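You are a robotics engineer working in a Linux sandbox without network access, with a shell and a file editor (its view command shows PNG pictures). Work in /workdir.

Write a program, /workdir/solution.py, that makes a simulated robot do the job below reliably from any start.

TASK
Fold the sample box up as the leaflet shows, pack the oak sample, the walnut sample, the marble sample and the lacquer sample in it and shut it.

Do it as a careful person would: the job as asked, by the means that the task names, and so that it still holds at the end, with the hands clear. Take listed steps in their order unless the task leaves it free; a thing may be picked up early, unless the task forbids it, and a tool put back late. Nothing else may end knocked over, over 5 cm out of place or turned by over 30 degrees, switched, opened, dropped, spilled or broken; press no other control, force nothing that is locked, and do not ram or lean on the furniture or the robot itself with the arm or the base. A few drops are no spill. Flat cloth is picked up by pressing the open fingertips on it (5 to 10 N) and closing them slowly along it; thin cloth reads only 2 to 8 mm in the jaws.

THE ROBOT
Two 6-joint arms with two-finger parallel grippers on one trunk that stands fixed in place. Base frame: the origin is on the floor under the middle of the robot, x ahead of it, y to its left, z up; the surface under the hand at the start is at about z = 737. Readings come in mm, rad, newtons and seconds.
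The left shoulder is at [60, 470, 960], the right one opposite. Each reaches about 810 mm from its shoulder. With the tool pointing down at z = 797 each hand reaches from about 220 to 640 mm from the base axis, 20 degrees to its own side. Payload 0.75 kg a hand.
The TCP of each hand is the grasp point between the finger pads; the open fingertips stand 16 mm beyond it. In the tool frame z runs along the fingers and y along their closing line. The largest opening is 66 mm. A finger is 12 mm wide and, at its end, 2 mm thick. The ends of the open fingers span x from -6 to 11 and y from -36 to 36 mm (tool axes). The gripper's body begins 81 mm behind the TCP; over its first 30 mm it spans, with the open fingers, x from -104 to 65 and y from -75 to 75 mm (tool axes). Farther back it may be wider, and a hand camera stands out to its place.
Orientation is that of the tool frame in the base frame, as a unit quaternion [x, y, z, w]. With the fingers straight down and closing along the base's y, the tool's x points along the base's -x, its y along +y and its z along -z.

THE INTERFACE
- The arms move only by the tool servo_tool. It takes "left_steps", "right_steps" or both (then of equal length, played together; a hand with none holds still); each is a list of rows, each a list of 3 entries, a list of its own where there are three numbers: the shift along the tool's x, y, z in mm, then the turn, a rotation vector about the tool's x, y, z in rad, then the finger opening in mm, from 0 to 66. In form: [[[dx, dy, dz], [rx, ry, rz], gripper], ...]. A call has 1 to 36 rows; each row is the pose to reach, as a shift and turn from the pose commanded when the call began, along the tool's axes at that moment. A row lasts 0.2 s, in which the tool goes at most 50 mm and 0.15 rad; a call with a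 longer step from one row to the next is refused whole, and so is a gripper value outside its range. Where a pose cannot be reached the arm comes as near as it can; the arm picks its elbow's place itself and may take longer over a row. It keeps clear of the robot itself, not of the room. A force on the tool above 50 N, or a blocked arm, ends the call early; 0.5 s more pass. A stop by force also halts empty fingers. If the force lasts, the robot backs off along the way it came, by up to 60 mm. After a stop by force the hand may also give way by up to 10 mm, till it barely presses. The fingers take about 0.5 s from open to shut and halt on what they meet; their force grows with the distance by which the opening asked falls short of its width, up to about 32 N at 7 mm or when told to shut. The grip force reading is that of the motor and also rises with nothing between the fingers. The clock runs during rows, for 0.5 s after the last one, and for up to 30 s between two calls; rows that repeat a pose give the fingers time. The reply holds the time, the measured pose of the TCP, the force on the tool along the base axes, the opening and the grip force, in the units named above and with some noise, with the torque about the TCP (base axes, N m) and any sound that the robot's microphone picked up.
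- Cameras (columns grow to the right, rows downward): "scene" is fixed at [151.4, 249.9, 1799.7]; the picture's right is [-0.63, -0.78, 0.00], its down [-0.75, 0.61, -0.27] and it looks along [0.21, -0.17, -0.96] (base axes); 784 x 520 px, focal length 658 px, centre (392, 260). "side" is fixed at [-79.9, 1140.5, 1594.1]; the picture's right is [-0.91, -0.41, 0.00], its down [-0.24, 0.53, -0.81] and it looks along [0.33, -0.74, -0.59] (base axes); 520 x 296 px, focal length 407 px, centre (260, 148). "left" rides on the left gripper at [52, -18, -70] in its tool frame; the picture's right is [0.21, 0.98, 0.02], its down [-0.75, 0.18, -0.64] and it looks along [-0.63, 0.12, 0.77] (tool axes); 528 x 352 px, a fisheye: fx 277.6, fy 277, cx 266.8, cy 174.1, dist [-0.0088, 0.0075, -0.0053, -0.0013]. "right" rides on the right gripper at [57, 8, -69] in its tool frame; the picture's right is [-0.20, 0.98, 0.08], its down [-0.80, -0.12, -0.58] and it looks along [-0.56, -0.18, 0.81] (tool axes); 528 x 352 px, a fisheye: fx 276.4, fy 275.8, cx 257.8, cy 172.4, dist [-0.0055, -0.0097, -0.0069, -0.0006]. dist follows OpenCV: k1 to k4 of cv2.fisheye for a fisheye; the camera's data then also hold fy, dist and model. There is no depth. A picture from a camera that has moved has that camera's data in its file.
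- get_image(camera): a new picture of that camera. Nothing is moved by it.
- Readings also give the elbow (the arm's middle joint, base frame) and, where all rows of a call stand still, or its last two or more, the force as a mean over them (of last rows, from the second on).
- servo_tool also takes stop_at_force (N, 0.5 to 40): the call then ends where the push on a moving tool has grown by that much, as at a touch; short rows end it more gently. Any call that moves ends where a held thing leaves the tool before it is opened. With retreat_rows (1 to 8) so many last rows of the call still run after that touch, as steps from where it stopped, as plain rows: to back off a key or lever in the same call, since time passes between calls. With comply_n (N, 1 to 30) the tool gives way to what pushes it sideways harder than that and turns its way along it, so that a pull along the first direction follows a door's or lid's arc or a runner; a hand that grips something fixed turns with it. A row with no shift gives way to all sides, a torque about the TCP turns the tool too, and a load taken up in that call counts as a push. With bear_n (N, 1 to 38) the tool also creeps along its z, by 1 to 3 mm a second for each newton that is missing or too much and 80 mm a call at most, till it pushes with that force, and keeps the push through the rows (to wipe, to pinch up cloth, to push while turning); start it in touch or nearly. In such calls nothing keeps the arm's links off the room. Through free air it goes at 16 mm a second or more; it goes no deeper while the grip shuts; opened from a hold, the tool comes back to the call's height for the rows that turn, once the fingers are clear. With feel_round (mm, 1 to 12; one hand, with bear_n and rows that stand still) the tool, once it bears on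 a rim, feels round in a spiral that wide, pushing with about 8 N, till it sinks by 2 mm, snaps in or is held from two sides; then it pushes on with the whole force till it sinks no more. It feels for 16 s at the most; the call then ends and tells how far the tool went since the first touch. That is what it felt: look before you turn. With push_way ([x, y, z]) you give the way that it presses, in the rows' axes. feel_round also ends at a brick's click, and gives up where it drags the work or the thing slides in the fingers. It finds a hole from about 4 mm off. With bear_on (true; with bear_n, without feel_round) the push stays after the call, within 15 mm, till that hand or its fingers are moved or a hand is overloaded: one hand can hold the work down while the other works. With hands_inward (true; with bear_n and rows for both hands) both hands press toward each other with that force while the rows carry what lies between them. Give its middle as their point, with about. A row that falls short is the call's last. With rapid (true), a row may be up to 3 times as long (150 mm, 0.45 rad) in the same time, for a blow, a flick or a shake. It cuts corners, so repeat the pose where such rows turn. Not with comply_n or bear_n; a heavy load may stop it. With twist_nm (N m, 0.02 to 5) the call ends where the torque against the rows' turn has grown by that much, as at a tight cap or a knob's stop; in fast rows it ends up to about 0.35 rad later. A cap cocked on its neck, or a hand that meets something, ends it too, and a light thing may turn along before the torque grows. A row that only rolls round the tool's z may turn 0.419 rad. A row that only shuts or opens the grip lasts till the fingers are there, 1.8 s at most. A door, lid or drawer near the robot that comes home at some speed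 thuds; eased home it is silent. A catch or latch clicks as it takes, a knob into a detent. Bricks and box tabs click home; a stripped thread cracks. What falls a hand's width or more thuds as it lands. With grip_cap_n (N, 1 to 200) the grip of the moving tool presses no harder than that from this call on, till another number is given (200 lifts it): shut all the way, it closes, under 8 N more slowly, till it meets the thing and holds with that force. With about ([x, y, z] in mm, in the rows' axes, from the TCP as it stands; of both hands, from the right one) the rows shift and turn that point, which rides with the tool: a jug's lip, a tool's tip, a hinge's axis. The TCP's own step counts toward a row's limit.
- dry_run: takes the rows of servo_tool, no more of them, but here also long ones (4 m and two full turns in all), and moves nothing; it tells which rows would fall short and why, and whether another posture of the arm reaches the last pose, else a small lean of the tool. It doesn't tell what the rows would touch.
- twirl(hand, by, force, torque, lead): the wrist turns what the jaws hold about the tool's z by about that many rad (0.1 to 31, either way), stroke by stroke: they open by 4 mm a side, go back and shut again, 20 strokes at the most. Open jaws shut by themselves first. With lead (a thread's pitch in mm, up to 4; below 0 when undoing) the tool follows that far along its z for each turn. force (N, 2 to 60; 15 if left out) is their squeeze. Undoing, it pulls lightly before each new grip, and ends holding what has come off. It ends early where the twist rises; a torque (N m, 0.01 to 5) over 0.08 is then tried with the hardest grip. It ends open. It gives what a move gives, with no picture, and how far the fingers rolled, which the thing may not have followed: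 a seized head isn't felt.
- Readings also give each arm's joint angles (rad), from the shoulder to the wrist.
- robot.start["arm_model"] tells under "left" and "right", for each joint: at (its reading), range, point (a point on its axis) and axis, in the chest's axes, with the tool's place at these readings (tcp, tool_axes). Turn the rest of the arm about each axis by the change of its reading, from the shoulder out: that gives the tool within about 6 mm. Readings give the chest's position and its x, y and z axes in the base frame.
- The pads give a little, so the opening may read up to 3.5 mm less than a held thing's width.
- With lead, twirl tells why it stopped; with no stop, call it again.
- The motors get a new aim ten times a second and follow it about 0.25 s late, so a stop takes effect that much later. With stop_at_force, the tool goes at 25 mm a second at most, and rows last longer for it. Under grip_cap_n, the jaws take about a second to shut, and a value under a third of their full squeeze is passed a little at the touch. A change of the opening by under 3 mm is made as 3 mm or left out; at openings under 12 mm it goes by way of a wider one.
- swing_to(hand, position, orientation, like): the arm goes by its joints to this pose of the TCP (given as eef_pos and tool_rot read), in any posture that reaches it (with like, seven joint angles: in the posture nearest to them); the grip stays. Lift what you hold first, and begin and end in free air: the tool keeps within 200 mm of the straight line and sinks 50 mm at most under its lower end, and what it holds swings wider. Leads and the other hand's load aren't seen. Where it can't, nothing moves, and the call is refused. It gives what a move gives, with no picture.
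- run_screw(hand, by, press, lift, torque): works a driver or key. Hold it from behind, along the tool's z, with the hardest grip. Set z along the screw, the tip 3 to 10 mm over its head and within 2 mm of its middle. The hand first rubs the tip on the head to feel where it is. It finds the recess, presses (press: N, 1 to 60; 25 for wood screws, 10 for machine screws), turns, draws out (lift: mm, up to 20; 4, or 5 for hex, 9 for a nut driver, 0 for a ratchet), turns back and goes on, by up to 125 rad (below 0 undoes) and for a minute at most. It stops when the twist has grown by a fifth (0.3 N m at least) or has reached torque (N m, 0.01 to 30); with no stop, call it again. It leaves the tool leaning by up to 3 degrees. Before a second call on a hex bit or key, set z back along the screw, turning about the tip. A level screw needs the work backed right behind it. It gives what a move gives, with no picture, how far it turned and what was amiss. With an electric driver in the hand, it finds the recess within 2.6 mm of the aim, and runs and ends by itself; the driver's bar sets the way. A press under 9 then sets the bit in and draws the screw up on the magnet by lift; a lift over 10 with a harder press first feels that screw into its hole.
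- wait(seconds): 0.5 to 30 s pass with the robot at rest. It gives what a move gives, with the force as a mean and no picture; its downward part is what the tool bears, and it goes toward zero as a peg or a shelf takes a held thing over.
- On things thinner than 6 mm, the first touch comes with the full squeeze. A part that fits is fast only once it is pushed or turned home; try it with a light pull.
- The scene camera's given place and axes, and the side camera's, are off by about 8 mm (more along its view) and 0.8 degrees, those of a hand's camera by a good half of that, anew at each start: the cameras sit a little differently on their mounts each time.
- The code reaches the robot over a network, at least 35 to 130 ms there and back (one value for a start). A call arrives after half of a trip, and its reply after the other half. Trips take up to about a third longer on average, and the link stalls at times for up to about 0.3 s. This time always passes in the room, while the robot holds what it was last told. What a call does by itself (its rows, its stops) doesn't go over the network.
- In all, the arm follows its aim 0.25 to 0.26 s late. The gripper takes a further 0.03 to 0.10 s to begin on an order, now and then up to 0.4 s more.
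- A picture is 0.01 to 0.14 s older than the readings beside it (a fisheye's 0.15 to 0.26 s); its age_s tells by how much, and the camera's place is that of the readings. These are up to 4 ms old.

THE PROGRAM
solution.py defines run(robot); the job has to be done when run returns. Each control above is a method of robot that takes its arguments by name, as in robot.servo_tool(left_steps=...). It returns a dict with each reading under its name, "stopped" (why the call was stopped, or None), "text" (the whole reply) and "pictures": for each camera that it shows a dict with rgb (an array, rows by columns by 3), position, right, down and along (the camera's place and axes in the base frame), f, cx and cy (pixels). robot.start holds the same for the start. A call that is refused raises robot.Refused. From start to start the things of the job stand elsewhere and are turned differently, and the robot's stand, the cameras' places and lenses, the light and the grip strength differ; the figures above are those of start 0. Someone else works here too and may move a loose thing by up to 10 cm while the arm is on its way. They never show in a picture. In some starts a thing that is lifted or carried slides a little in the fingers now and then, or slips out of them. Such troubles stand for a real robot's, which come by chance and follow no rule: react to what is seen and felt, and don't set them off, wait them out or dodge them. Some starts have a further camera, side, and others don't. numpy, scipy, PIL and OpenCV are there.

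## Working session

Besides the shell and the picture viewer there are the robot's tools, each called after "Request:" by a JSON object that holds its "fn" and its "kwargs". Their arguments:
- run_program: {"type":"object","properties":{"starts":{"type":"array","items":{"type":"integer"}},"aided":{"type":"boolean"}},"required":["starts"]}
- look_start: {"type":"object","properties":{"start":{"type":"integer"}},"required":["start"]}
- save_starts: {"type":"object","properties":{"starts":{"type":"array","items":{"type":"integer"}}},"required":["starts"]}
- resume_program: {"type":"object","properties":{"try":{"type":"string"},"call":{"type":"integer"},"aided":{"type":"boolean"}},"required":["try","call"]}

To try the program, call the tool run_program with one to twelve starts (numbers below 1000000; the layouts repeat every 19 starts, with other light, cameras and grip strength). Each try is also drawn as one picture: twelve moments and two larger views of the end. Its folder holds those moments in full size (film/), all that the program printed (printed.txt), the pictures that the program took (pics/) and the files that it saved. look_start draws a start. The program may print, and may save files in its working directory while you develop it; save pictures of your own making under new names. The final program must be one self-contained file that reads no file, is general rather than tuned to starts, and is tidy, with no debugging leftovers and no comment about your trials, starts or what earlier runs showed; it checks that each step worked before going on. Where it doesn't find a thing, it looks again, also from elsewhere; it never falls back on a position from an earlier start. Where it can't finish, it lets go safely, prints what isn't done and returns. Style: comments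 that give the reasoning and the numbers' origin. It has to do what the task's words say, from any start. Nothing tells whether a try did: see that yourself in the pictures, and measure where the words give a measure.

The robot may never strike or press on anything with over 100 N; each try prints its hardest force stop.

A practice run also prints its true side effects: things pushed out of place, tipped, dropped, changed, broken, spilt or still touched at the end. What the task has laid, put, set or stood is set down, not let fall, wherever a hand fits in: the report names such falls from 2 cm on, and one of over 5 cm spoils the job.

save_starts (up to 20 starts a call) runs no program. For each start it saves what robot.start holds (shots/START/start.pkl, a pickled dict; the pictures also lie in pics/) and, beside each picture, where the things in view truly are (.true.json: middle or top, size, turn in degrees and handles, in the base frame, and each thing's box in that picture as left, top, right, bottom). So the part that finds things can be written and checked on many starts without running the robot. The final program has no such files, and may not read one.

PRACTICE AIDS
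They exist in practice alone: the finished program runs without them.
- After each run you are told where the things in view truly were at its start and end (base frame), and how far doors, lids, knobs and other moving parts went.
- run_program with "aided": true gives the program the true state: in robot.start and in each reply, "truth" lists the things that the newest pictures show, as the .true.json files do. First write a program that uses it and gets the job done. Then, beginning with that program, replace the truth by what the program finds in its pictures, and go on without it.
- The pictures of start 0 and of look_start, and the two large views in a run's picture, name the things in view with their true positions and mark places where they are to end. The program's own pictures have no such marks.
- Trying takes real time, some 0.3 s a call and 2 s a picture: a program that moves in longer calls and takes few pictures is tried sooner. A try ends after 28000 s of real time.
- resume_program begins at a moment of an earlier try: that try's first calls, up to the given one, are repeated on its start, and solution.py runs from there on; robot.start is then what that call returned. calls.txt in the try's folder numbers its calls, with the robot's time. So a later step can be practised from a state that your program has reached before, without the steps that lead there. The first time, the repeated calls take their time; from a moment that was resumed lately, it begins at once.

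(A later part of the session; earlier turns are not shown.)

View /tmp/s1.png

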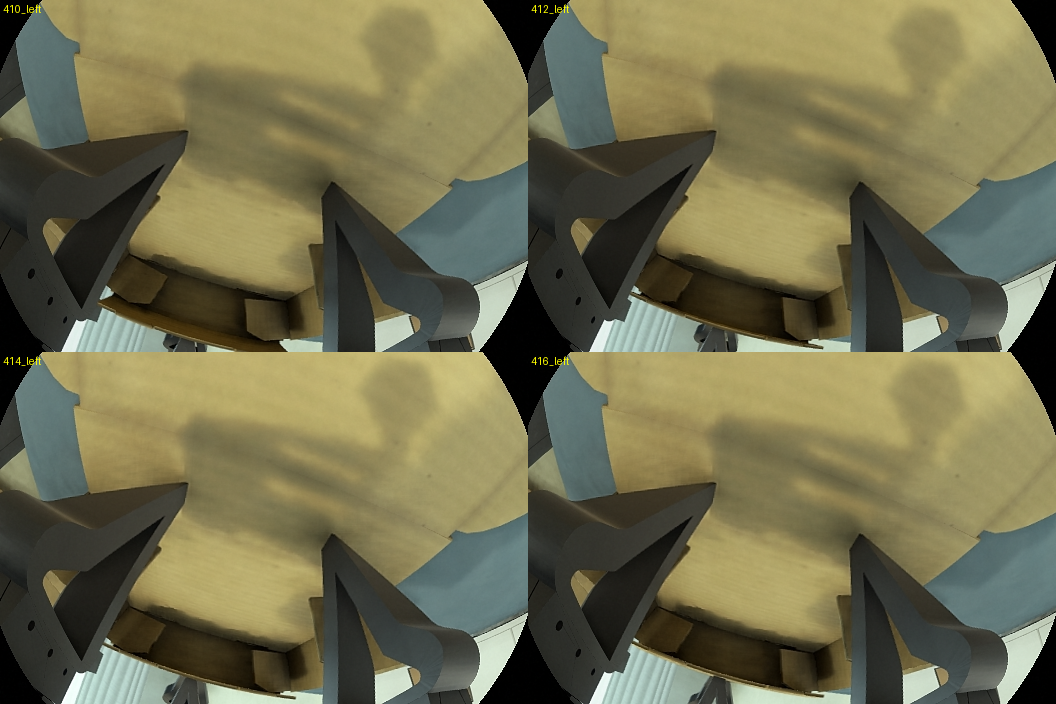

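```bash
cd /workdir && tail -30 runs/060_start4/log.txt | cut -c1-220; ls dev; grep -n "def front_up" -A28 dev/plan.py; grep -n "def roll" -A45 dev/plan.py
```

```text
#325 ===== 8 fold and lock the front wall t=0
#327 plan lift the inner wall right (0, 0, 1) 27 27
#335   edge lag 2,1,1 push 0,0,0 w66.0 err 0,-5,2,0 RS=77 LS=76 RFE=88 LFE=85 RBE=94 LBE=93
#336   shut lag -1,-2,-2 push 0,0,-18 w59.5 err 0,-5,2,0 
#337   tipped lag 1,0,-1 push 0,0,-18 w54.8 err -1,-7,2,0 WT=19 IW=35
#338   held lag 1,0,-1 push 0,0,-18 w54.2 err -1,-7,2,0 WT=16 IW=39
#344   look 261 320  [395. -28.] 3 err -1,1,2,0 WT=5(est 0) IW=17(est 22)
#344 held fold the front wall (0, -1) 36 ((110, 2), 0, 15, 1, 66.0) 19 29 False
#353   look 225 278  [396. -28.] 3 err 0,1,2,0 
#357   up lag 1,0,2 push 0,0,0 w61.5 err -2,0,2,0 tilt1 FW=91 WT=14 IW=30 RFE=93 LFE=93
#358   0 F[-5 -8  7] lag 0,-2,-1 push 0,2,-6 w61.5 err -2,0,2,0 FW=95 WT=24 IW=43 RFE=117 LFE=115
#360   1 F[-14 -22  23] lag 2,0,10 push 0,2,-6 w61.2 err -2,0,2,0 WT=30 IW=47 RFE=126 LFE=118
#362   2 F[-12 -18  14] lag 3,2,15 push 0,2,-6 w51.8 err -2,0,2,0 RFE=123
#364   3 F[-19 -23  29] lag 4,5,22 push 0,2,-6 w45.5 err -3,-1,2,0 IW=52
#365   curl lag 4,5,22 push 0,2,-6 w45.5 err -3,-1,2,0 
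#369   pinch lag 6,23,36 push 0,2,-6 w30.8 err -6,-8,2,0 FW=93 WT=23 IW=72 RS=83 LS=83 LFE=120
#370   rock 8 lag 1,5,6 push 0,0,-14 w0.0 err -7,-13,2,0 FW=91 WT=32 IW=66 RFE=117 LFE=116
#371   rock 12 lag 1,6,8 push 0,0,-14 w0.0 err -7,-13,2,0 
#372   rock 16 lag 1,6,10 push 0,0,-14 w0.0 err -7,-13,2,0 
#373   rock 20 lag 1,7,12 push 0,0,-14 w0.0 err -7,-13,2,0 RS=85 LS=85
#374   rock 24 lag 1,7,13 push 0,0,-14 w0.0 err -7,-13,2,0 
#375   rock 28 lag 1,8,15 push 0,0,-14 w0.0 err -7,-13,2,0 
#381   look 116 454 LOST [402.  -4.] 3 err -1,-33,2,0 FW=54 WT=18 IW=40 RS=81 LS=82 RFE=88 LFE=85
#381 SETBACK the box does not lie as expected
build.py
cam.py
e1.py
e10.py
e11.py
e12.py
e13.py
e14.py
e15.py
e16.py
e17.py
e18.py
e19.py
e2.py
e20.py
e21.py
e22.py
e23.py
e24.py
e3.py
e4.py
e5.py
e6.py
e7.py
e8.py
e9.py
ed.py
f1.py
kin.py
kin0.py
kin2.sh
l.sh
last.sh
lib0.py
lib1.py
lib2.py
load.py
logs.sh
maps.py
mk.py
off.py
plan.py
plot.py
prim.py
sheet.py
vis0.py
112:def front_up(b,h):
113-    a=b.A[h]; b.setbox()
114-    path=[(107,4)]+[strip(f,t,46.5)-[2+9*.2,9] for f,t in((0,12),(7,20),(15,28),(30,42),(45,50))]+[strip(f,t,36) for f,t in((60,50),(75,45),(85,40),(90,45))]
115-    mk=lambda lean,tilt,flip:[finger(b,[0,-86.5-r,z],-90,lean,tilt,flip) for r,z in path]
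116-    o,q=best(b,h,mk,list(itertools.product((0,10,-10),(-12,-20),(1,-1))),now(b,OTHER[h]),cost=lambda l,t,f:abs(l)*.2-t*.1)
117-    w=mk(*o); travel(b,h,w[0],q,fix=2); off=np.array([0,o[2]*33,0])
118-    for i in range(1,len(w),3): b.go(**{h:w[i:i+3]},free=False,step=6); b.state('to %.0f,%.0f'%(-86.5-path[i+2][0],path[i+2][1]),h,off)
119-    b.go(**{h:w[:4:-1]+[finger(b,[0,-160,80],-90,*o),finger(b,[0,-160,115],-90,*o)]},step=12); b.state('back',h,off)
120-def roll(b,h,tilt=-15):
121-    a=b.A[h]; b.setbox()
122-    path=[(75,70,50)]+[tuple(strip(f,t,32,n))+(50,) for f,t,n in((45,20,7),(58,35,7),(72,50,4),(85,70,3),(90,90,1.5))]
123-    for t in(105,120,135,150,165): r,z=strip(90,t,30); path.append((r,z,(2-r)/cs(tilt)[0]))
124-    P=lambda r,z,w,o,g=None,t=tilt:finger(b,[0,-86.5-r,z],-90,o[0],t,o[1],w,g,-1)
125-    mk=lambda *o:[P(*p,o) for p in path]
126-    o,q=best(b,h,mk,list(itertools.product((0,10,-10),(1,-1))),now(b,OTHER[h]),cost=lambda l,f:abs(l)*.2)
127-    w=mk(*o); travel(b,h,w[0],q,fix=1,z=125); off=lambda:np.array([0,-o[1]*a.width/2,0])
128-    for i,(x,p) in enumerate(zip(w[1:],path[1:])):
129-        if i>=5: x=P(*p,o,None,tilt*(9-i)/5)
130-        b.go(**{h:[x]},free=False,step=5,grip_cap_n=200); b.state('to %.0f,%.0f,%.0f'%(-86.5-p[0],p[1],p[2]),h,off())
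131-        if i in(4,6): b.pic('left')
132-    b.go(**{h:[P(-8.4,22,10,o,0,0)]},free=False,step=5,hold=3); b.state('pinch',h,off())
133-    b.go(**{h:[P(-8.4,22,10,o,40,0)]},free=False,step=5,hold=3); b.state('open',h,off())
134-    b.go(**{h:[P(-8.4,90,10,o,40,0)]}); b.state('up',h,off()); b.pic('left')
135-def front_lift(b,h,tilt=-20):
136-    a=b.A[h]; b.setbox()
137-    path=[(108,8),(107,-1),(96,-1)]+[strip(f,t,46.5,0)-[5,1] for f,t in((5,5),(12,15),(20,25),(25,30))]
138-    mk=lambda lean,flip:[finger(b,[0,-86.5-r,z],-90,lean,tilt,flip,40) for r,z in path]
139-    o,q=best(b,h,mk,list(itertools.product((0,10,-10),(1,-1))),now(b,OTHER[h]),cost=lambda l,f:abs(l)*.5)
140-    w=mk(*o); travel(b,h,w[0],q,fix=2); st=lambda t:b.state(t,h,np.array([0,o[1]*20,0]))
120:def roll(b,h,tilt=-15):
121-    a=b.A[h]; b.setbox()
122-    path=[(75,70,50)]+[tuple(strip(f,t,32,n))+(50,) for f,t,n in((45,20,7),(58,35,7),(72,50,4),(85,70,3),(90,90,1.5))]
123-    for t in(105,120,135,150,165): r,z=strip(90,t,30); path.append((r,z,(2-r)/cs(tilt)[0]))
124-    P=lambda r,z,w,o,g=None,t=tilt:finger(b,[0,-86.5-r,z],-90,o[0],t,o[1],w,g,-1)
125-    mk=lambda *o:[P(*p,o) for p in path]
126-    o,q=best(b,h,mk,list(itertools.product((0,10,-10),(1,-1))),now(b,OTHER[h]),cost=lambda l,f:abs(l)*.2)
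127-    w=mk(*o); travel(b,h,w[0],q,fix=1,z=125); off=lambda:np.array([0,-o[1]*a.width/2,0])
128-    for i,(x,p) in enumerate(zip(w[1:],path[1:])):
129-        if i>=5: x=P(*p,o,None,tilt*(9-i)/5)
130-        b.go(**{h:[x]},free=False,step=5,grip_cap_n=200); b.state('to %.0f,%.0f,%.0f'%(-86.5-p[0],p[1],p[2]),h,off())
131-        if i in(4,6): b.pic('left')
132-    b.go(**{h:[P(-8.4,22,10,o,0,0)]},free=False,step=5,hold=3); b.state('pinch',h,off())
133-    b.go(**{h:[P(-8.4,22,10,o,40,0)]},free=False,step=5,hold=3); b.state('open',h,off())
134-    b.go(**{h:[P(-8.4,90,10,o,40,0)]}); b.state('up',h,off()); b.pic('left')
135-def front_lift(b,h,tilt=-20):
136-    a=b.A[h]; b.setbox()
137-    path=[(108,8),(107,-1),(96,-1)]+[strip(f,t,46.5,0)-[5,1] for f,t in((5,5),(12,15),(20,25),(25,30))]
138-    mk=lambda lean,flip:[finger(b,[0,-86.5-r,z],-90,lean,tilt,flip,40) for r,z in path]
139-    o,q=best(b,h,mk,list(itertools.product((0,10,-10),(1,-1))),now(b,OTHER[h]),cost=lambda l,f:abs(l)*.5)
140-    w=mk(*o); travel(b,h,w[0],q,fix=2); st=lambda t:b.state(t,h,np.array([0,o[1]*20,0]))
141-    a.force=np.array([0,0,-6.]); b.go(**{h:w[1:2]},free=False); st('down')
142-    a.force=b.BR@np.array([0,5,-5.]); b.go(**{h:w[2:3]},free=False,step=4); st('edge')
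143-    a.force=b.BR@np.array([0,2,0.]); b.go(**{h:w[3:]},free=False,step=8); st('up')
144-    a.force=np.zeros(3); b.go(**{h:[finger(b,[0,-200,60],-90,o[0],tilt,o[1],40)]}); st('back')
145-def drag(b,h,p,d,turn=0,want=0):
146-    b.setbox(); hold(b,h,p,F=10,want=want); a=b.A[h]
147-    b.go(**{h:[(a.goal[0]+np.array(d),Rz(turn)@a.goal[1])]},free=False,step=6); release(b,h,70); b.state('dragged',h); b.setbox()
148-def pick(b,h,name):
149-    t=b.T()[name+' sample']; c=b.BR.T@(np.array(t['centre'])-b.Bp); az=t['yaw']-np.degrees(np.arctan2(b.BR[1,0],b.BR[0,0]))
150-    mk=lambda lean,flip,z=4,g=66:[finger(b,[c[0],c[1],z],az,lean,0,flip,g,which=0)]
151-    o,q=best(b,h,mk,list(itertools.product((0,15,-15,30,-30),(1,-1))),now(b,OTHER[h]),cost=lambda l,f:abs(l)*.3)
152-    travel(b,h,mk(*o,26)[0],q,fix=1); b.go(**{h:mk(*o)}); b.go(**{h:mk(*o,4,0)},hold=4,grip_cap_n=200); b.state('picked',h); b.go(**{h:mk(*o,40,0)})
153-def ear(b,h,sx,sy,sig,over=140,r=35,phi0=0):
154-    a=b.A[h]; b.setbox(); H=np.array([91.5*sx,83*sy,1.5])
155-    d=b.BR.T@(a.sh-b.Bp)-H; home=np.degrees(np.arctan2(d[1],d[0]))
156-    def P(phi,s,o,g=9,ahead=18,z=46):
157-        co,si=cs(phi); R=Rz(home)@Ry(o[0])@Rz(-home)@Rz(sx*sy*(phi+ahead))@frame([0,0,-1],[o[1],0,0])
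158-        return b.W(H+Ry(sx*(90-s))@[-sx*r*si,sy*r*co,46]+[0,0,z-46],R,g,np.array([0,0,-13]))
159-    mk=lambda *o:[P(p,sig,o) for p in np.linspace(phi0-18,over,6)]
160-    o,q=best(b,h,mk,list(itertools.product((0,8,15,22,30),(1,-1))),now(b,OTHER[h]),cost=lambda l,f:l*.7,cap=15)
161-    go=lambda *w,**k:b.go(**{h:list(w)},**k)
162-    travel(b,h,P(phi0,sig,o,36,0),q,z=90,fix=1)
163-    go(P(phi0,sig,o,9,0),hold=4,grip_cap_n=200); b.state('in',h)
164-    if phi0<20: go(P(-3,sig-7,o,9,0),P(0,sig-7,o),P(25,sig-7,o),free=False,step=5); b.state('start',h)
165-    go(*[P(p,sig,o) for p in np.linspace(max(40,phi0),over,7)],free=False,step=7); b.state('ear',h)
--
179:def roll(b,h,S=37):
180-    a=b.A[h]; b.setbox()
181-    def chord(t):
182-        r,z=strip(92,t,S)+[1,3]; d=np.array([1.5-r,z-16]); return r,z,np.hypot(*d),-np.degrees(np.arctan2(d[1],d[0]))
183-    path=[(80,62,62,-36)]+[tuple(strip(f,t,S,n))+(62,-36) for f,t,n in((45,20,3),(58,25,3),(75,30,3),(90,45,3),(92,70,3),(92,95,3))]+[chord(t) for t in(105,120,135,150,165,180)]
184-    P=lambda r,z,w,t,o,g=None:finger(b,[0,-86.5-r,z],-90,o[0],t,o[1],w,g,-1)
185-    mk=lambda *o:[P(*p,o) for p in path]
186-    o,q=best(b,h,mk,list(itertools.product((0,10,-10),(1,-1))),now(b,OTHER[h]),cost=lambda l,f:abs(l)*.6)
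187-    w=mk(*o); travel(b,h,w[0],q,fix=1,z=125); off=lambda:np.array([0,-o[1]*a.width/2,0])
188-    for i,(x,p) in enumerate(zip(w[1:],path[1:])):
189-        if i==4: a.force=b.BR@[0,2,-6]
190-        if i==8: k=OTHER[h]; release(b,k,20); b.go(**{k:[b.W([0,100,75],b.BR.T@b.A[k].goal[1]),b.W([0,200,110],b.BR.T@b.A[k].goal[1])]})
191-        b.go(**{h:[x]},free=False,step=5,grip_cap_n=200); b.state('to %.0f,%.0f,%.0f,%.0f'%(-86.5-p[0],*p[1:]),h,off())
192-    b.go(**{h:[P(*p,o,0)]},free=False,step=5,hold=3); b.state('pinch',h,off())
193-def rock(b,h):
194-    a=b.A[h]; b.setbox(); p0,R0=a.p.copy(),a.R.copy(); c=b.Bp+b.BR@[0,-88,49]; a.force=np.array([0,0,-12.])
195-    for t in(6,12,18,24,12,0):
196-        S=b.BR@Rx(-t)@b.BR.T; b.go(**{h:[(c+S@(p0-c),S@R0,0)]},free=False,astep=.05,hold=1); b.state(f'rock {t}',h)
197-    a.force=np.zeros(3); b.go(**{h:[(None,None,40)]},free=False,hold=3); b.state('open',h); release(b,h,70); b.state('free',h)
198-def press_top(b,h):
199-    a=b.A[h]; k=OTHER[h]; release(b,h,75); b.setbox()
200-    mk=lambda x,lean,flip,z=54:[finger(b,[x,-79,z],0,lean,0,flip,14,which=0)]
201-    o,q=best(b,h,mk,list(itertools.product((50,65,-50,-65),(20,28,35,42),(1,-1))),now(b,k),cost=lambda x,l,f:l*.3+abs(x)*.2)
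202-    travel(b,h,mk(*o,64)[0],q,fix=1,z=85); b.state('above',h)
203-    b.go(**{k:[(None,None,11)]},free=False,hold=3); b.state('loose',k)
204-    for F in(8,16,24,32):
205-        a.force=np.array([0,0,-F]); b.go(**{h:mk(*o)},free=False,hold=2); b.state(f'press{F}',h)
206-    release(b,h,20); b.A[k].force=np.zeros(3); b.go(**{k:[(None,None,40)]},free=False,hold=3); release(b,k,70); b.state('free',k)
207-def lidpt(t,s,n,bw=None):
208-    "point s along the lid and n inside it, at lid angle t"
209-    e=lambda a:np.array(cs(a)); bw=min(90,.9*t) if bw is None else bw
210-    return np.r_[0,np.array([86.5,1.5])+48*e(bw)+s*e(t)+n*e(t+90)]
211-def hold_top(b,h,F=12):
212-    a=b.A[h]; b.setbox()
213-    mk=lambda lean,flip,z=51:[finger(b,[0,-84,z],0,lean,0,flip,66,which=0)]
214-    o,q=best(b,h,mk,list(itertools.product((-35,-42,-50),(1,-1))),now(b,OTHER[h]),cost=lambda l,f:abs(l+42)*.2)
215-    travel(b,h,mk(*o,60)[0],q,fix=2); a.force=np.array([0,0,-F]); b.go(**{h:mk(*o)},free=False); b.state('hold',h)
216-def lid_up(b,h):
217-    a=b.A[h]; b.setbox(); go=lambda *w,**k:b.go(**{h:list(w)},**k)
218-    G=lambda t,o,g,up=0:finger(b,lidpt(t,162,12)+[0,0,up],90,o[0],t*.7+2,o[1],g,which=0)
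219-    A=lambda t,o,out=0,up=0:finger(b,lidpt(t,163,-1.5)+[0,out-2,up-16],90,o[0],-10,o[1])
220-    mk=lambda *o:[G(0,o,30),G(20,o,30),G(40,o,30)]+[A(t,o) for t in(20,40,60,80,100)]
221-    o,q=best(b,h,mk,list(itertools.product((0,),(1,-1))),now(b,OTHER[h]))
222-    travel(b,h,G(0,o,30,35),q,fix=1); go(G(0,o,30)); go(G(0,o,0),hold=3,grip_cap_n=200); b.state('grip',h)
223-    go(*[G(t,o,0) for t in(10,20,30,40)],free=False,step=10); b.state('up',h); b.wait(8)
224-    go(G(30,o,0),G(24,o,0),free=False,step=10); go(G(24,o,66),hold=3); b.state('open',h)
```

```bash
cd /workdir && grep -E "=====|over|look" runs/058_start4/log.txt | grep -E "=" | cut -c1-170 | sed -n 1,40p; echo; for r in 039 040 041; do echo $r; grep -E "^.{0,8}to |pinch" runs/${r}_start4/log.txt | tail -15 | cut -c1-200; done; sed -n '/^Panel/,/^class Blank/p' src/b_vision.py
```

```text
#0 ===== 0 find the blank and the samples t=0
#39 ===== 1 calibrate the hands t=84
#117 ===== 2 fold the left side t=232
#130   look 286 288  [416.  68.] 2 err -1.2,1.0,3.1,-0.1 LS=28
#141   look 206 206  [416.  67.] 2 err -1.2,0.4,3.0,-0.0 LS=28
#149   over lag -6,-2,5 push 11,2,-10 w62.2 err -9.1,4.7,3.0,2.0 LS=109
#156   look 205 209  [425.  64.] 0 err -0.9,1.3,2.6,-0.1 LS=65
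#163   look 288 292  [422.  65.] 0 err -1.4,0.4,2.7,0.5 LS=64
#172   look 221 229  [422.  66.] 0 err -0.8,0.9,2.7,0.3 LS=64
#181   over lag 0,-3,8 push 3,4,-12 w61.5 err -4.8,2.9,2.7,1.3 LS=136 LFE=-2 LBE=-2
#188   look 227 235  [427.  65.] -1 err -0.5,1.5,2.7,0.2 LS=81
#188 ===== 3 fold the right side t=429
#206   look 285 293  [411.  62.] 0 err -0.9,0.9,2.8,0.0 RS=17 LS=81
#215   look 207 213  [412.  64.] 0 err -1.0,0.7,2.7,0.0 RS=17 LS=81
#221   over lag -1,2,1 push -4,-2,-6 w60.8 err 1.0,-0.3,2.7,-1.0 RS=135 LS=81
#228   look 178 186  [410.  65.] 1 err -0.6,1.1,2.5,0.1 RS=80 LS=81
#228 ===== 4 fold the right back ear t=542
#240   look 351 358  [410.  64.] 1 err -0.7,0.3,2.1,-0.3 RS=80 LS=81
#250   over lag 1,0,1 push -3,-2,-1 w8.2 err -1.7,0.3,2.1,-0.3 RS=79 LS=81 RBE=159
#257   look 343 352  [411.  65.] 1 err -1.3,1.5,2.1,-0.3 RS=79 LS=81 RBE=95
#257 ===== 5 fold the left back ear t=611
#263   over lag -0,-0,1 push 0,0,0 w8.5 err -0.3,0.5,2.1,0.7 RS=78 LS=82 RBE=95 LBE=156
#270   look 318 321  [410.  66.] 1 err -1.8,0.6,2.4,0.6 RS=79 LS=78 RBE=95 LBE=94
#270 ===== 6 fold the right front ear t=658
#282   look 329 357  [396. -22.] 5 err -0.7,0.3,2.3,0.3 RS=79 LS=78 RBE=94 LBE=93
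#292   look 342 359  [393. -36.] 3 err -1.1,0.3,2.3,0.5 RS=79 LS=78 RBE=94 LBE=93
#300   look 216 252  [394. -36.] 3 err 0.1,0.4,2.1,0.6 RS=78 LS=78 RBE=94 LBE=93
#306   over lag 0,1,-1 push -1,1,0 w9.5 err -0.9,1.4,2.1,-0.4 RS=80 LS=78 RFE=147 RBE=94 LBE=93
#313   look 231 264  [395. -36.] 3 err 0.1,0.5,1.9,-0.3 RS=77 LS=78 RFE=87 RBE=94 LBE=93
#313 ===== 7 fold the left front ear t=772
#318   over lag 0,-1,-0 push 0,0,0 w9.0 err 0.1,0.5,1.9,-0.3 RS=77 LS=79 LFE=143 RBE=94 LBE=93
#325   look 232 268  [395. -37.] 3 err 0.2,0.3,1.9,-0.2 RS=77 LS=76 RFE=87 LFE=85 RBE=94 LBE=93
#325 ===== 8 fold and lock the front wall t=819
#341   look 264 323  [394. -33.] 2 err -0.7,-0.4,1.9,0.3 RS=77 LS=76 RFE=87 LFE=85 RBE=94 LBE=93
#346   look 274 327  [395. -33.] 2 err -0.4,-0.2,2.0,0.4 RS=77 LS=76 RFE=87 LFE=85 RBE=94 LBE=93
#360   look 270 326  [395. -30.] 2 err -0.1,0.5,2.0,0.0 WT=0(5) IW=24(19) RS=77 LS=76 RFE=87 LFE=85 RBE=94 LBE=93
#370   look 225 278  [396. -30.] 2 err 0.2,0.8,1.9,0.2 IW=19 RS=77 LS=76 RFE=87 LFE=85 RBE=94 LBE=93
#393   look 103 497 LOST [402.   5.] 4 err -1.1,-19.3,1.8,0.9 FW=54 WT=23 IW=46 RS=81 LS=82 RFE=88 LFE=85 RBE=94 LBE=93
#398   look 400 450  [401.  24.] 3 err -0.7,0.4,1.9,-0.1 FW=54 WT=24 IW=46 RS=81 LS=82 RFE=87 LFE=85 RBE=94 LBE=93
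#408   look 343 358  [394. -38.] -3 err -0.9,0.3,2.1,0.2 FW=53 WT=23 IW=46 RS=80 LS=81 RFE=87 LFE=85 RBE=94 LBE=93

039
to -143,73,62,-36 #171 r[0.9,-141.3,74.1] F[0,-1,-4] w62 box 1,-1,2 y-3 t0 FW=45 IW=7 LBE=76 LFE=82 LS=79 RBE=80 RFE=87 RS=80 WT=18
to -122,85,62,-36 #172 r[1.6,-121.8,85.5] F[-1,-1,-6] w62 box 1,-1,2 y-3 t0 FW=59 IW=7 LBE=76 LFE=82 LS=79 RBE=80 RFE=87 RS=80 WT=18
to -92,91,62,-36 #173 r[0.7,-91.9,91.8] F[-7,-7,4] w62 box 1,-1,2 y-3 t0 FW=76 IW=8 LBE=76 LFE=86 LS=79 RBE=80 RFE=87 RS=80 WT=22
to -59,84,62,-36 #174 r[1.0,-59.8,83.9] F[-7,-9,5] w62 box 1,-1,2 y-3 t0 FW=91 IW=12 LBE=76 LFE=95 LS=79 RBE=80 RFE=96 RS=80 WT=30
to -45,67,62,-36 #175 r[0.8,-47.1,65.8] F[-6,-12,8] w62 box 1,-1,2 y-3 t0 FW=92 IW=37 LBE=76 LFE=97 LS=79 RBE=80 RFE=98 RS=80 WT=36
to -41,49,62,-36 #176 r[2.0,-44.5,52.8] F[-9,-19,16] w62 box 1,-1,2 y-3 t0 FW=91 IW=67 LBE=76 LFE=95 LS=80 RBE=80 RFE=96 RS=80 WT=27
to -43,43,52,-31 #178 r[2.3,-45.1,45.0] F[-8,-15,14] w53 box 1,-1,2 y-3 t0 FW=91 IW=80 LBE=75 LFE=94 LS=81 RBE=80 RFE=94 RS=81 WT=26
to -47,33,45,-23 #179 r[3.2,-46.6,38.9] F[-10,-16,16] w45 box 2,0,2 y-3 t0 FW=91 IW=92 LBE=75 LFE=92 LS=82 RBE=80 RFE=92 RS=82 WT=22
to -53,26,37,-16 #185 r[3.5,-50.9,28.8] F[-4,-9,10] w38 box 3,3,2 y-2 t0 FW=91 IW=102 LFE=92 LS=84 RFE=92 RS=84 WT=32
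to -60,20,28,-8 #188 r[3.6,-58.7,22.3] F[-2,-6,11] w27 box 3,3,2 y-2 t0 FW=89 IW=114 LFE=90 LS=86 RFE=90 RS=86 WT=35
to -69,16,19,-1 #190 r[1.3,-66.0,17.0] F[-6,-9,8] w19 box 2,3,2 y-3 t0 FW=90 IW=122 LFE=90 LS=87 RFE=90 RS=87 WT=41
to -79,15,9,4 #191 r[-0.5,-74.6,14.8] F[-8,-10,7] w12 box 1,2,2 y-3 t1 BW=-1 FW=91 IW=124 LFE=90 LS=87 RFE=90 RS=87 WT=50
pinch #192 r[-0.6,-77.2,14.2] F[-5,-8,6] w8 box 1,3,2 y-3 t0 FW=91 IW=122 LFE=90 LS=88 RFE=90 RS=88 WT=57
040
041
Panel = namedtuple("Panel", "parent outward crease outline")
CARD = 3.0  # thickness; the creases lie halfway through it


def mirrored(half):
    return half + [(-x, y) for x, y in half[::-1]]


def cut_panels():
    panels = {
        "floor": Panel(None, 0, 0, mirrored([(91.5, -86.5), (91.5, 86.5)])),
        "front wall": Panel("floor", -90, 86.5, mirrored([(91.5, -134.6), (91.5, -86.5)])),
        "wall top": Panel("front wall", -90, 134.6, mirrored([(88.5, -141.5), (88.5, -134.6)])),
        "inner wall": Panel("wall top", -90, 141.5, mirrored(
            [(32, -188), (35, -191), (65, -191), (68, -188), (86, -188), (88.5, -141.5)])),
        "back wall": Panel("floor", 90, 86.5, mirrored([(91.5, 86.5), (91.5, 134.5)])),
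        "lid": Panel("back wall", 90, 134.5, mirrored([(88.5, 134.5), (88.5, 297)])),
        "flap": Panel("lid", 90, 297, mirrored([(82.3, 297), (70.5, 336.5)])),
    }
    pairs = {
        "side": Panel("floor", 0, 91.5, [(91.5, -83), (139.5, -83), (139.5, 83), (91.5, 83)]),
        "front ear": Panel("side", -90, 83, [(93.5, -143.7), (127, -143.7), (137.5, -123),
                                             (137.5, -83), (93.5, -83)]),
        "back ear": Panel("side", 90, 83, [(93.5, 83), (137.5, 83), (137.5, 120),
                                           (127, 137.7), (93.5, 137.7)]),
        "wing": Panel("lid", 0, 87, [(87, 140), (97, 143), (106, 151), (115, 162),
                                     (127, 182), (127, 275), (87, 290)]),
    }
    for name, (parent, outward, crease, outline) in pairs.items():
        for which in ("right ", "left "):
            panels[which + name] = Panel(which + parent if parent in pairs else parent,
                                         outward, crease, outline)
            outward, outline = wrap(180 - outward), [(-x, y) for x, y in outline[::-1]]
    return panels


def rim_points():
    """Points about 5 mm apart round every panel, their outward normals, their panels."""
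    points, normals, owners = [], [], []
    for index, panel in enumerate(PANELS.values()):
        corners = np.array([(x, y, CARD / 2) for x, y in panel.outline])
        for a, b in zip(corners, np.roll(corners, -1, axis=0)):
            for point in np.linspace(a, b, int(norm(b - a) / 5) + 1, endpoint=False):
                points.append(point)
                normals.append(np.cross(b - a, UP) / norm(b - a) * (norm(point - a) > 0))
                owners.append(index)
    return np.array(points), np.array(normals), np.array(owners)


PANELS = cut_panels()
RIM, RIM_NORMAL, RIM_OWNER = rim_points()


class Blank:
```

```bash
cd /workdir && wc src/*.py && sed -n '/^class Rig/,$p' src/a_core.py
```

```text
   478   2663  20551 src/a_core.py
   404   2450  19882 src/b_vision.py
   117    738   6320 src/c_table.py
   211   1128   9837 src/d_bench.py
   413   2583  19603 src/e_fold.py
   344   2086  17285 src/f_pack.py
    60    298   2491 src/g_run.py
    90    434   5830 src/z_dev.py
  2117  12380 101799 total
class Rig:
    """Plans and sends the motions of the two arms."""

    def __init__(self, robot):
        self.robot = robot
        self.left, self.right = self.arms = [Arm(name, robot.start) for name in ("left", "right")]
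        self.obstacles = NO_BALLS  # the leaflet's stand
        self.table_z = TABLE_Z
        self.clicks = 0

    def other(self, arm):
        return self.right if arm is self.left else self.left

    def call(self, control, **arguments):
        try:
            reply = getattr(self.robot, control)(**arguments)
        except self.robot.Refused as refusal:
            raise Setback(f"{control} was refused: {refusal}") from None
        if control != "get_image":
            for arm in self.arms:
                arm.read(reply)
        self.clicks += reply["text"].count("click")
        DEV.reply(control, reply)  # DEV
        return reply

    def wait(self, seconds):
        self.call("wait", seconds=seconds)

    def move(self, arm, poses, step=25, turn=0.1, dwell=0, touching=False, **options):
        """Go through the poses in straight lines, then stay for `dwell` rows.

        In free air, what the arm falls short by is trimmed off its next commands.
        """
        poses = between(arm.goal, poses, step, turn)
        free = not (touching or arm.push.any())
        q, moved_from, rows = arm.goal_q, (arm.q if free else arm.goal_q.copy()), []
        for pose in poses + poses[-1:] * dwell:
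            q = arm.inverse(pose.p, pose.R, q)
            if (np.any(q - arm.offset < JOINT_LOW + 0.02) or np.any(q - arm.offset > JOINT_HIGH - 0.02)
                    or norm(arm.forward(q)[0] - pose.p) > 1):
                raise Setback(f"the {arm.name} arm does not reach {pose.p.round()}")
            moving = abs(q - moved_from) > 0.0015
            arm.heading[moving] = np.sign(q - moved_from)[moving]
            moved_from[moving] = q[moving]
            rows.append((arm.command_for(q), float(np.clip(pose.width, 0, OPEN))))
        arm.goal_q, arm.goal = q, poses[-1]
        self.send(arm, rows, 42 if free else 12, options)
        if free:
            arm.trim += 0.7 * np.clip(q - arm.q, -0.01, 0.01)

    def send(self, arm, rows, longest, options):
        """Send joint commands as servo rows, each within the limits for a row."""
        while rows:
            split, last = [], arm.command
            for command, width in rows:
                (p0, R0), (p1, R1) = arm.tcp(last), arm.tcp(command)
                count = int(np.ceil(max(norm(p1 - p0) / longest, norm(to_rotvec(R0.T @ R1)) / 0.135,
                                        abs(command - last).max() / 0.16, 1) - 1e-3))
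                split += [(last + (command - last) * k / count, width) for k in range(1, count + 1)]
                last = command
            p0, R0 = arm.tcp(arm.command)
            steps = []
            for command, width in split[:36]:
                p, R = arm.tcp(command)
                steps.append([(R0.T @ (p - p0)).tolist(), to_rotvec(R0.T @ R).tolist(), width])
            reply = self.call("servo_tool", **{arm.name + "_steps": steps}, **options)
            arm.command, rows = command, split[36:]
            if "held thing left" in reply["text"]:
                # Card that slides in the jaws ends a call too; callers check the opening.
                arm.stopped()
                row = re.search(r"in row (\d+)", reply["text"])
                rows = split[(int(row.group(1)) if row else len(steps)) - 1:]
            elif reply["stopped"] or "out of reach" in reply["text"]:
                arm.start_over(width)
                raise Setback(f"the {arm.name} arm was stopped: {reply['stopped'] or 'out of reach'}")

    def settle(self, arm):
        """In free air, close in on the goal until it is met to about a millimetre."""
        for _ in range(3):
            if norm(arm.pose.p - arm.goal.p) > 1.2:
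                self.move(arm, [arm.goal])

    def insist(self, arm):
        """Against springy card the arm gives by about 2 mm a newton: push to make that up."""
        for _ in range(2):
            short = arm.goal.p - arm.pose.p
            if norm(short) > 1.5:
                arm.push = arm.push + np.clip(0.6 * short, -4, 4)
                self.move(arm, [arm.goal])

    def pin_command(self, arm):
        """Rows count from the last command, which only swing_to sets outright."""
        if not arm.command_known:
            arm.trim[:] = 0
            command = arm.command_for(arm.goal_q)
            p, R = arm.tcp(command)
            self.call("swing_to", hand=arm.name, position=p.tolist(),
                      orientation=Rotation.from_matrix(R).as_quat().tolist(),
                      like=np.insert(command, 2, 0).tolist())
            arm.command, arm.command_known = command, True

    def room(self, balls):
        """Distance of balls from platform and obstacles, and but for fingers from the table."""
        x, _, z, radius = balls.T
        beyond = np.maximum([x - PLATFORM_X, np.maximum(z - PLATFORM_HIGH, PLATFORM_LOW - z)], 0)
        return min((np.hypot(*beyond) - radius).min(), gap(balls, self.obstacles),
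                   (z - radius)[radius > 20].min() - self.table_z)

    def ways(self, arm, make, options, cost=lambda *option: 0, avoid=NO_BALLS):
        """The options for which the arm can go through the poses `make(*option)`."""
        found = []
        for option in options:
            poses = make(*option)
            q = first = arm.posture(poses[0])
            margin, balls = np.inf, []
            for pose in poses:
                last, q = q, arm.inverse(pose.p, pose.R, q)
                # Keep off the joints' ends, the stretched elbow and the straight wrist.
                margin = min(margin, 200 * (min(*(q - JOINT_LOW), *(JOINT_HIGH - q)) - 0.05),
                             200 * (q[2] - 0.4), 200 * (abs(q[4]) - 0.15),
                             40 * (1.2 - abs(q[3] - last[3])))
                if margin < 0:
                    break
                balls.append(arm.balls(q, pose.width))
            else:
                balls = np.vstack(balls)
                # The balls are up to 10 mm larger than what they cover.
                margin = min(margin, self.room(balls) + 10, gap(balls, avoid) + 3)
                if margin > 0:
                    found.append(Way(arm, make, option, poses, first, balls, margin, cost(*option)))
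        return found

    def clearance(self, way):
        """The way's margin, with the other arm where it now is."""
        other = self.other(way.arm)
        return min(way.margin, gap(way.balls, other.balls(other.q, other.width)) + 10)

    @staticmethod
    def merit(way, margin):
        """Room counts up to 25 mm; beyond, what is cheap and needs little turning wins."""
        return min(margin, 25) - way.cost - 0.5 * abs(way.q - way.arm.goal_q)[3:].sum()

    def best(self, ways, purpose):
        if not ways:
            raise Setback(f"no hand reaches to {purpose}")
        way = max(ways, key=lambda way: self.merit(way, self.clearance(way)))
        DEV.log("plan", purpose, way.arm.name, way.option, round(way.margin), round(self.clearance(way)))  # DEV
        return way

    def travel(self, arm, pose, near, avoid):
        """Go to a pose by the joints, as directly as the things to `avoid` allow."""
        self.pin_command(arm)
        other = self.other(arm)
        avoid = np.vstack([avoid, other.balls(other.q, other.width)])
        end = arm.inverse(pose.p, pose.R, near)
        lowest = min(arm.goal.p[2], pose.p[2])

        def raised(pose, q, rise, aside):
            pose = arm.drawn_in(shifted(pose, vec(0, aside * arm.side, rise)))
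            return arm.inverse(pose.p, pose.R, q)

        routes = []
        for rise, aside in ((0, 0), (50, 0), (120, 0), (50, 100), (150, 150)):
            knots = [arm.goal_q, end]
            if rise:
                knots[1:1] = [raised(arm.goal, arm.goal_q, rise, aside), raised(pose, end, rise, aside)]
            route = np.vstack([np.linspace(a, b, int(abs(b - a).max() / 0.09) + 2)[1:]
                               for a, b in zip(knots, knots[1:])])
            poses = [Pose(*arm.forward(q), pose.width) for q in route]
            balls = np.vstack([arm.balls(q, max(pose.width, arm.width)) for q in route])
            dip = lowest - min(step.p[2] for step in poses)
            routes.append((min(self.room(balls), gap(balls, avoid), 25 - dip, 15) - 0.02 * rise, poses))
            if routes[-1][0] > 11:
                break
        room, poses = max(routes, key=lambda route: route[0])
        if room < 5: DEV.log("tight travel", arm.name, [round(r[0]) for r in routes])  # DEV
        if room < -15:
            raise Setback(f"the {arm.name} arm finds no free way")
        self.move(arm, poses, step=40, turn=0.13, dwell=1)
```

```bash
cd /workdir && cat src/d_bench.py src/g_run.py; sed -n '/^class Blank/,/^def /p' src/b_vision.py
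```

```text
# ---------------------------------------------------------------- looking and reaching

FLIPS = (1, -1)
CAMERA_ON_HAND = vec(52, 0, -84)  # from the fingertips, near enough for aiming it


def view_pose(arm, eye, target, roll):
    """Pose of a hand whose camera is at `eye` and sees `target` beyond the fingertips."""
    line = eye - target
    R = (tipped(bearing(line), np.degrees(np.arccos(line[2] / norm(line))))
         @ hand_axes(bearing(arm.shoulder - target) - 90 + roll) @ rot_y(20))
    return Pose(eye - R @ CAMERA_ON_HAND, R, OPEN)


class Bench:
    """What is known of the things on the table, and the moves that all steps share."""

    def __init__(self, robot):
        self.rig = Rig(robot)
        self.blank = Blank((0, 0, TABLE_Z), 0)
        self.table = None
        self.samples, self.packed = {}, {}
        self.sightings = []  # views of the flat blank, for the calibration
        self.scene_camera = None  # its corrected place and axes
        self.unsure = []  # creases that were worked on since the last look
        self.last_look = self.rig.left, 0, 20
        self.holder = None  # the arm that holds the box down

    def things(self):
        return np.vstack([self.blank.balls(), sample_balls(self.samples.values())])

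    def picture(self, arm=None):
        camera = arm.name if arm else "scene"
        view = View(self.rig.call("get_image", camera=camera)["pictures"][camera], self.rig, arm)
        if not arm and self.scene_camera:
            view.p, view.R = self.scene_camera
            view.develop()
        rim, outward, _ = self.blank.rim()
        view.learn_colours(self.table.bare(self.blank) if self.table else WORK_AREA.at_height(TABLE_Z),
                           (rim - 10 * outward)[None])
        return view

    def view_from(self, arm, eye, target, roll=0):
        """A picture from as near to `eye` as the arm gets."""
        def make(nearer, higher, turn):
            place = eye + level(bearing(arm.shoulder - eye)) * (too_far + nearer) + UP * higher
            return [view_pose(arm, place, target, roll + turn)]

        too_far = max(norm((eye - arm.shoulder)[:2]) - 620, 0)
        way = self.rig.best(self.rig.ways(
            arm, make, product((0, 30, 60, 100, 150, 210), (0, 60, 120), (0, 40, -40, 80, -80)),
            lambda nearer, higher, turn: 0.1 * (nearer + higher) + 0.05 * abs(turn), self.things()), "look")
        self.rig.travel(arm, way.poses[0], way.q, self.things())
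        return self.picture(arm)

    def survey(self, stations):
        """Picture the flat blank with both hands, and calibrate the arms on it."""
        blank, views = self.blank.folded({}), []
        for arm in self.rig.arms:
            self.rest(self.rig.other(arm))
            for y, height, roll in stations:
                views.append(self.view_from(arm, blank.to_base((0, y, height)), blank.to_base((0, y, 0)), roll))
        self.rest(arm)
        search_blank(views, blank)
        sightings = [(view, blank) for view in views]
        matched, sought, _ = calibrate(self.rig, self.sightings + sightings, (40, 30, 20, 10, 5, 3, 3))
        DEV.log("survey", matched, sought, DEV.off(blank))  # DEV
        if matched < max(500, 0.7 * sought):
            raise Setback("the flat blank was not recognised")
        self.sightings += sightings
        self.blank.place, self.blank.yaw, self.rig.table_z = blank.place.copy(), blank.yaw, blank.place[2]
        for view in views:
            view.develop()
        return views

    def expect(self, angles):
        """Note where creases should come to rest; the next look measures them."""
        self.blank.angle.update(angles)
        self.unsure += [panel for panel in angles if panel not in self.unsure]

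    def look(self, arm, y, z=20):
        """Measure the box from two places over a point on its middle line."""
        self.last_look = arm, y, z
        eyes = [self.blank.to_base((x, y + 40 * arm.side, z + 240)) for x in (-90, 90)]
        eyes.sort(key=lambda eye: norm(eye - arm.goal.p))
        views = [self.view_from(arm, eye, self.blank.to_base((0, y, z))) for eye in eyes]
        self.measure(views)

    def measure(self, views):
        DEV.before(self, views)  # DEV
        found = track(views, self.blank, self.unsure)
        DEV.after(self, found)  # DEV
        if not found:
            raise Setback("the box does not lie as expected")
        self.unsure = []

    def rest(self, arm):
        """Take a hand out of the other's way and out of the scene camera's sight."""
        if arm is self.holder:
            self.release()

        def make(y, z):
            return [Pose(vec(290, y * arm.side, z), hand_axes(90), OPEN)]

        way = self.rig.best(self.rig.ways(arm, make, product((380, 480), (960, 1040)),
                                          lambda y, z: 0.02 * (y + z), self.things()), "rest")
        if norm(arm.goal.p - way.poses[0].p) > 20:
            self.rig.travel(arm, way.poses[0], way.q, self.things())

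    def reach(self, way, offset):
        """Travel to a place `offset` from a way's first pose, then go straight to that."""
        arm, first = way.arm, way.poses[0]
        self.rig.travel(arm, arm.drawn_in(shifted(first, offset)), way.q, self.things())
        self.rig.move(arm, [first], step=15)
        self.rig.settle(arm)

    def skim(self, arm, poses):
        """Feel for the table at the first pose, then go on just above it.

        The fingertips are grippy, so one that drags on the table jams and has to be raised.
        """
        arm.push = -5 * UP
        self.rig.move(arm, poses[:1], dwell=1)
        arm.push, height = np.zeros(3), arm.pose.p[2] - arm.goal.p[2] + 0.6
        trim, poses = 0.5, between(arm.goal, poses, 30, 0.1)
        for pose in poses + poses[-1:] * 3:
            self.rig.move(arm, [shifted(pose, UP * (height + trim))], step=7, turn=0.04, touching=True)
            lag = arm.pose.p - pose.p
            if norm(lag[:2]) > 4:
                height += 0.7
            elif pose is poses[-1]:
                break
            trim -= 0.6 * (lag[2] - height)

    def leave(self, arm, offset):
        arm.push = np.zeros(3)
        self.rig.move(arm, [arm.drawn_in(shifted(arm.goal, offset))], step=12, touching=True)

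    def release(self):
        if self.holder:
            arm, self.holder = self.holder, None
            self.leave(arm, UP * (self.blank.place[2] + 80 - arm.goal.p[2]))

    def alone(self, purpose, ways):
        """Choose among the ways of a one-handed step, with the other hand at rest."""
        self.release()
        if ways:
            arm = max(ways, key=lambda way: self.rig.merit(way, way.margin)).arm
            self.rest(self.rig.other(arm))
            ways = [way for way in ways if way.arm is arm]
        return self.rig.best(ways, purpose)

    def holds(self, arm, spots):
        """Ways to press both fingertips on one of the spots (y, z), the first ones best."""
        def make(spot, closing, lean, flip, width):
            pose = self.blank.touch(vec(0, *spot), closing, lean * arm.side, 0, flip, width)
            return [shifted(pose, UP * 10), pose]

        return self.rig.ways(
            arm, make, product(spots, (0, 30 * arm.side), (0, 15, 28, 40, 50), FLIPS, (OPEN, 24)),
            lambda spot, closing, lean, flip, width: 3 * spots.index(spot) + 0.05 * lean - 0.1 * width,
            self.things()[norm(self.things()[:, :3] - self.blank.to_base((0, *WALL_TOP))) > 60]
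            if WALL_TOP in spots else self.things())

    def held(self, purpose, ways, spots, look_at):
        """Choose a way and a hold that keep clear of each other, and hold the box down.

        Returns the way as it is after a look at the box in that hold.
        """
        rig = self.rig
        holder = rig.other(rig.best(ways, purpose).arm)
        holds = self.holds(holder, spots)
        if not holds:
            raise Setback(f"no hand reaches to hold the box to {purpose}")

        def in_place(hold):
            return (self.holder is holder and norm(hold.poses[1].p - holder.goal.p) < 12
                    and abs(hold.q - holder.goal_q).max() < 0.12 and hold.poses[1].width == holder.goal.width)

        def room(way, hold):
            return min(way.margin, hold.margin + 10, gap(way.balls, hold.balls) + 10)

        way, hold = max(product(ways, holds), key=lambda pair: (
            rig.merit(pair[0], room(*pair)) - pair[1].cost + 10 * in_place(pair[1])))
        DEV.log("held", purpose, way.option, round(way.margin), hold.option, round(hold.margin), round(room(way, hold)), in_place(hold))  # DEV
        if room(way, hold) < -10:
            raise Setback(f"the hands are in each other's way to {purpose}")
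        if not in_place(hold):
            self.rest(way.arm)
            self.release()
            self.reach(hold, UP * (70 - hold.option[0][1]))
            self.holder, holder.push = holder, -UP * HOLD_FORCE
            rig.move(holder, hold.poses[1:])
            self.look(way.arm, *look_at)
        return way._replace(poses=way.make(*way.option))

    def let_go(self):
        """Free both hands from whatever they touch, the holding one last."""
        for arm in sorted(self.rig.arms, key=lambda arm: arm is self.holder):
            if arm is not self.holder and (arm.goal.p[2] < self.blank.place[2] + 60
                                           or gap(arm.balls(arm.q, arm.width), self.things()) < 15):
                arm.push = np.zeros(3)
                self.rig.move(arm, [opened(shifted(arm.pose, UP * 2), arm.width + 20)], dwell=2, touching=True)
                self.leave(arm, 20 * UP - 50 * arm.goal.R[:, 2])
            self.rest(arm)


HOLD_FORCE = 22  # the table's friction then takes some 10 N sideways
WALL_TOP = (-83, 51)  # y and z of the locked front wall's top


# ---------------------------------------------------------------- the job

def refine_calibration(bench):
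    """Add close views of the blank where the hands will work on it."""
    bench.survey([(-130, 220, 0), (0, 300, 70), (200, 230, -60)])


# What to do, where the box has to be for it, and how.
STEPS = [
    ("find the blank and the samples", None, take_stock),
    ("calibrate the hands", LEFT_PLACE, refine_calibration),
    *[(f"fold the {side}", LEFT_PLACE, fold_side, side) for side in ("left side", "right side")],
    *[(f"fold the {ear}", LEFT_PLACE, fold_ear, ear) for ear in ("right back ear", "left back ear")],
    *[(f"fold the {ear}", RIGHT_PLACE, fold_ear, ear) for ear in ("right front ear", "left front ear")],
    ("fold and lock the front wall", RIGHT_PLACE, fold_front),
    ("raise the back wall", RIGHT_PLACE, raise_back_wall),
    ("fold the right wing", RIGHT_PLACE, fold_in_jaws, "right wing", (116, 262), 85, 76),
    ("fold the left wing", RIGHT_PLACE, fold_in_jaws, "left wing", (-116, 262), 85, 76),
    ("fold the flap", RIGHT_PLACE, fold_in_jaws, "flap", (0, 318), 68, 55, 25),
    *[(f"pack the {name} sample", None, pack, name) for name in SAMPLE_COLOURS],
    ("shut the box", None, shut_lid),
]


def attempt(bench, place, step, *arguments):
    """Do a step; after a setback let go, see how the box stands and try again."""
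    for tries_left in range(5, -1, -1):
        try:
            if tries_left < 5:
                bench.let_go()
                if bench.table:
                    bench.look(*bench.last_look)
            if place:
                slide_box(bench, place, 25 if tries_left > 3 else 10)
            return step(bench, *arguments)
        except Setback as setback:
            DEV.log("SETBACK", setback)  # DEV
            if DEV.give_up(setback): raise GiveUp(setback)  # DEV
            if not tries_left:
                raise GiveUp(setback) from None


def run(robot):
    bench = Bench(robot)
    bench = DEV.begin(bench)  # DEV
    for index, (what, *how) in enumerate(STEPS):
        if DEV.step(bench, index, what): continue  # DEV
        try:
            attempt(bench, *how)
        except GiveUp as reason:
            print(f"Could not {what}: {reason}.")
            break  # DEV
            print("Not done:", "; ".join(entry[0] for entry in STEPS[index:]))
            break
    try:
        bench.let_go()
    except Setback as setback:
        print(f"The hands could not be drawn back: {setback}.")
class Blank:
    """Where the blank lies and how far each crease is folded."""

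    def __init__(self, place, yaw, angles=()):
        self.place, self.yaw = np.array(place, float), yaw
        self.angle = {**dict.fromkeys(PANELS, 0.0), **dict(angles)}

    def folded(self, angles):
        """A copy with some creases at other angles."""
        return Blank(self.place, self.yaw, {**self.angle, **angles})

    def slid(self, shift, turn, pivot):
        """A copy that has turned about a point of the box frame while that has shifted."""
        return Blank(self.to_base(pivot + rot_z(turn / 2) @ shift - rot_z(turn) @ pivot), self.yaw + turn, self.angle)

    def to_base(self, points):
        return np.asarray(points, float) @ rot_z(self.yaw).T + self.place

    def to_box(self, points):
        return (points - self.place) @ rot_z(self.yaw)

    def frames(self):
        """For each panel the turn and shift from the flat blank to the base frame."""
        frames = {None: (rot_z(self.yaw), self.place)}
        for name, panel in PANELS.items():
            R, shift = frames[panel.parent]
            if self.angle[name]:
                fold = tipped(panel.outward, -self.angle[name])
                crease = vec(*cos_sin(panel.outward) * panel.crease, CARD / 2)
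                R, shift = R @ fold, shift + R @ (crease - fold @ crease)
            frames[name] = R, shift
        return frames

    def rim(self):
        """The panels' rim points, their outward normals and the normals of their faces."""
        frames = self.frames()
        R, shift = (np.array([frames[name][k] for name in PANELS])[RIM_OWNER] for k in (0, 1))
        return (np.einsum("nij,nj->ni", R, RIM) + shift,
                np.einsum("nij,nj->ni", R, RIM_NORMAL), R[:, :, 2])

    def balls(self):
        """Small balls along the edges and across the faces of what stands off the table."""
        rim = self.rim()[0]
        lid = rim[RIM_OWNER == list(PANELS).index("lid")]
        points = np.vstack([rim[::2], (lid[::6] + lid.mean(axis=0)) / 2])
        points = points[points[:, 2] > self.place[2] + 10]
        return np.column_stack([points, np.full(len(points), CARD / 2)])

    def touch(self, point, closing, lean=0, tilt=0, flip=1, width=OPEN, finger=0):
        """The pose that puts a fingertip's lower corner at a point of the box frame.

        `finger` is 1 for the one on the side of the bearing `closing`, -1 for the
        other and 0 for the middle between them.
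        """
        R = hand_axes(closing, lean, tilt, flip)
        corner = vec(-6 * np.sign(round(R[2, 0], 2)), finger * flip * width / 2, 0)
        return Pose(self.to_base(point - R @ corner), rot_z(self.yaw) @ R, width)

    def pinch(self, panel, point, coming_from, lean, flip, width):
        """The pose of jaws round a panel; point and bearing are those in the flat blank."""
        R, shift = self.frames()[panel]
        return Pose(R @ vec(*point, CARD / 2) + shift, R @ hand_axes(coming_from, lean, -90, flip), width)


def filled(outlines, shape):
```

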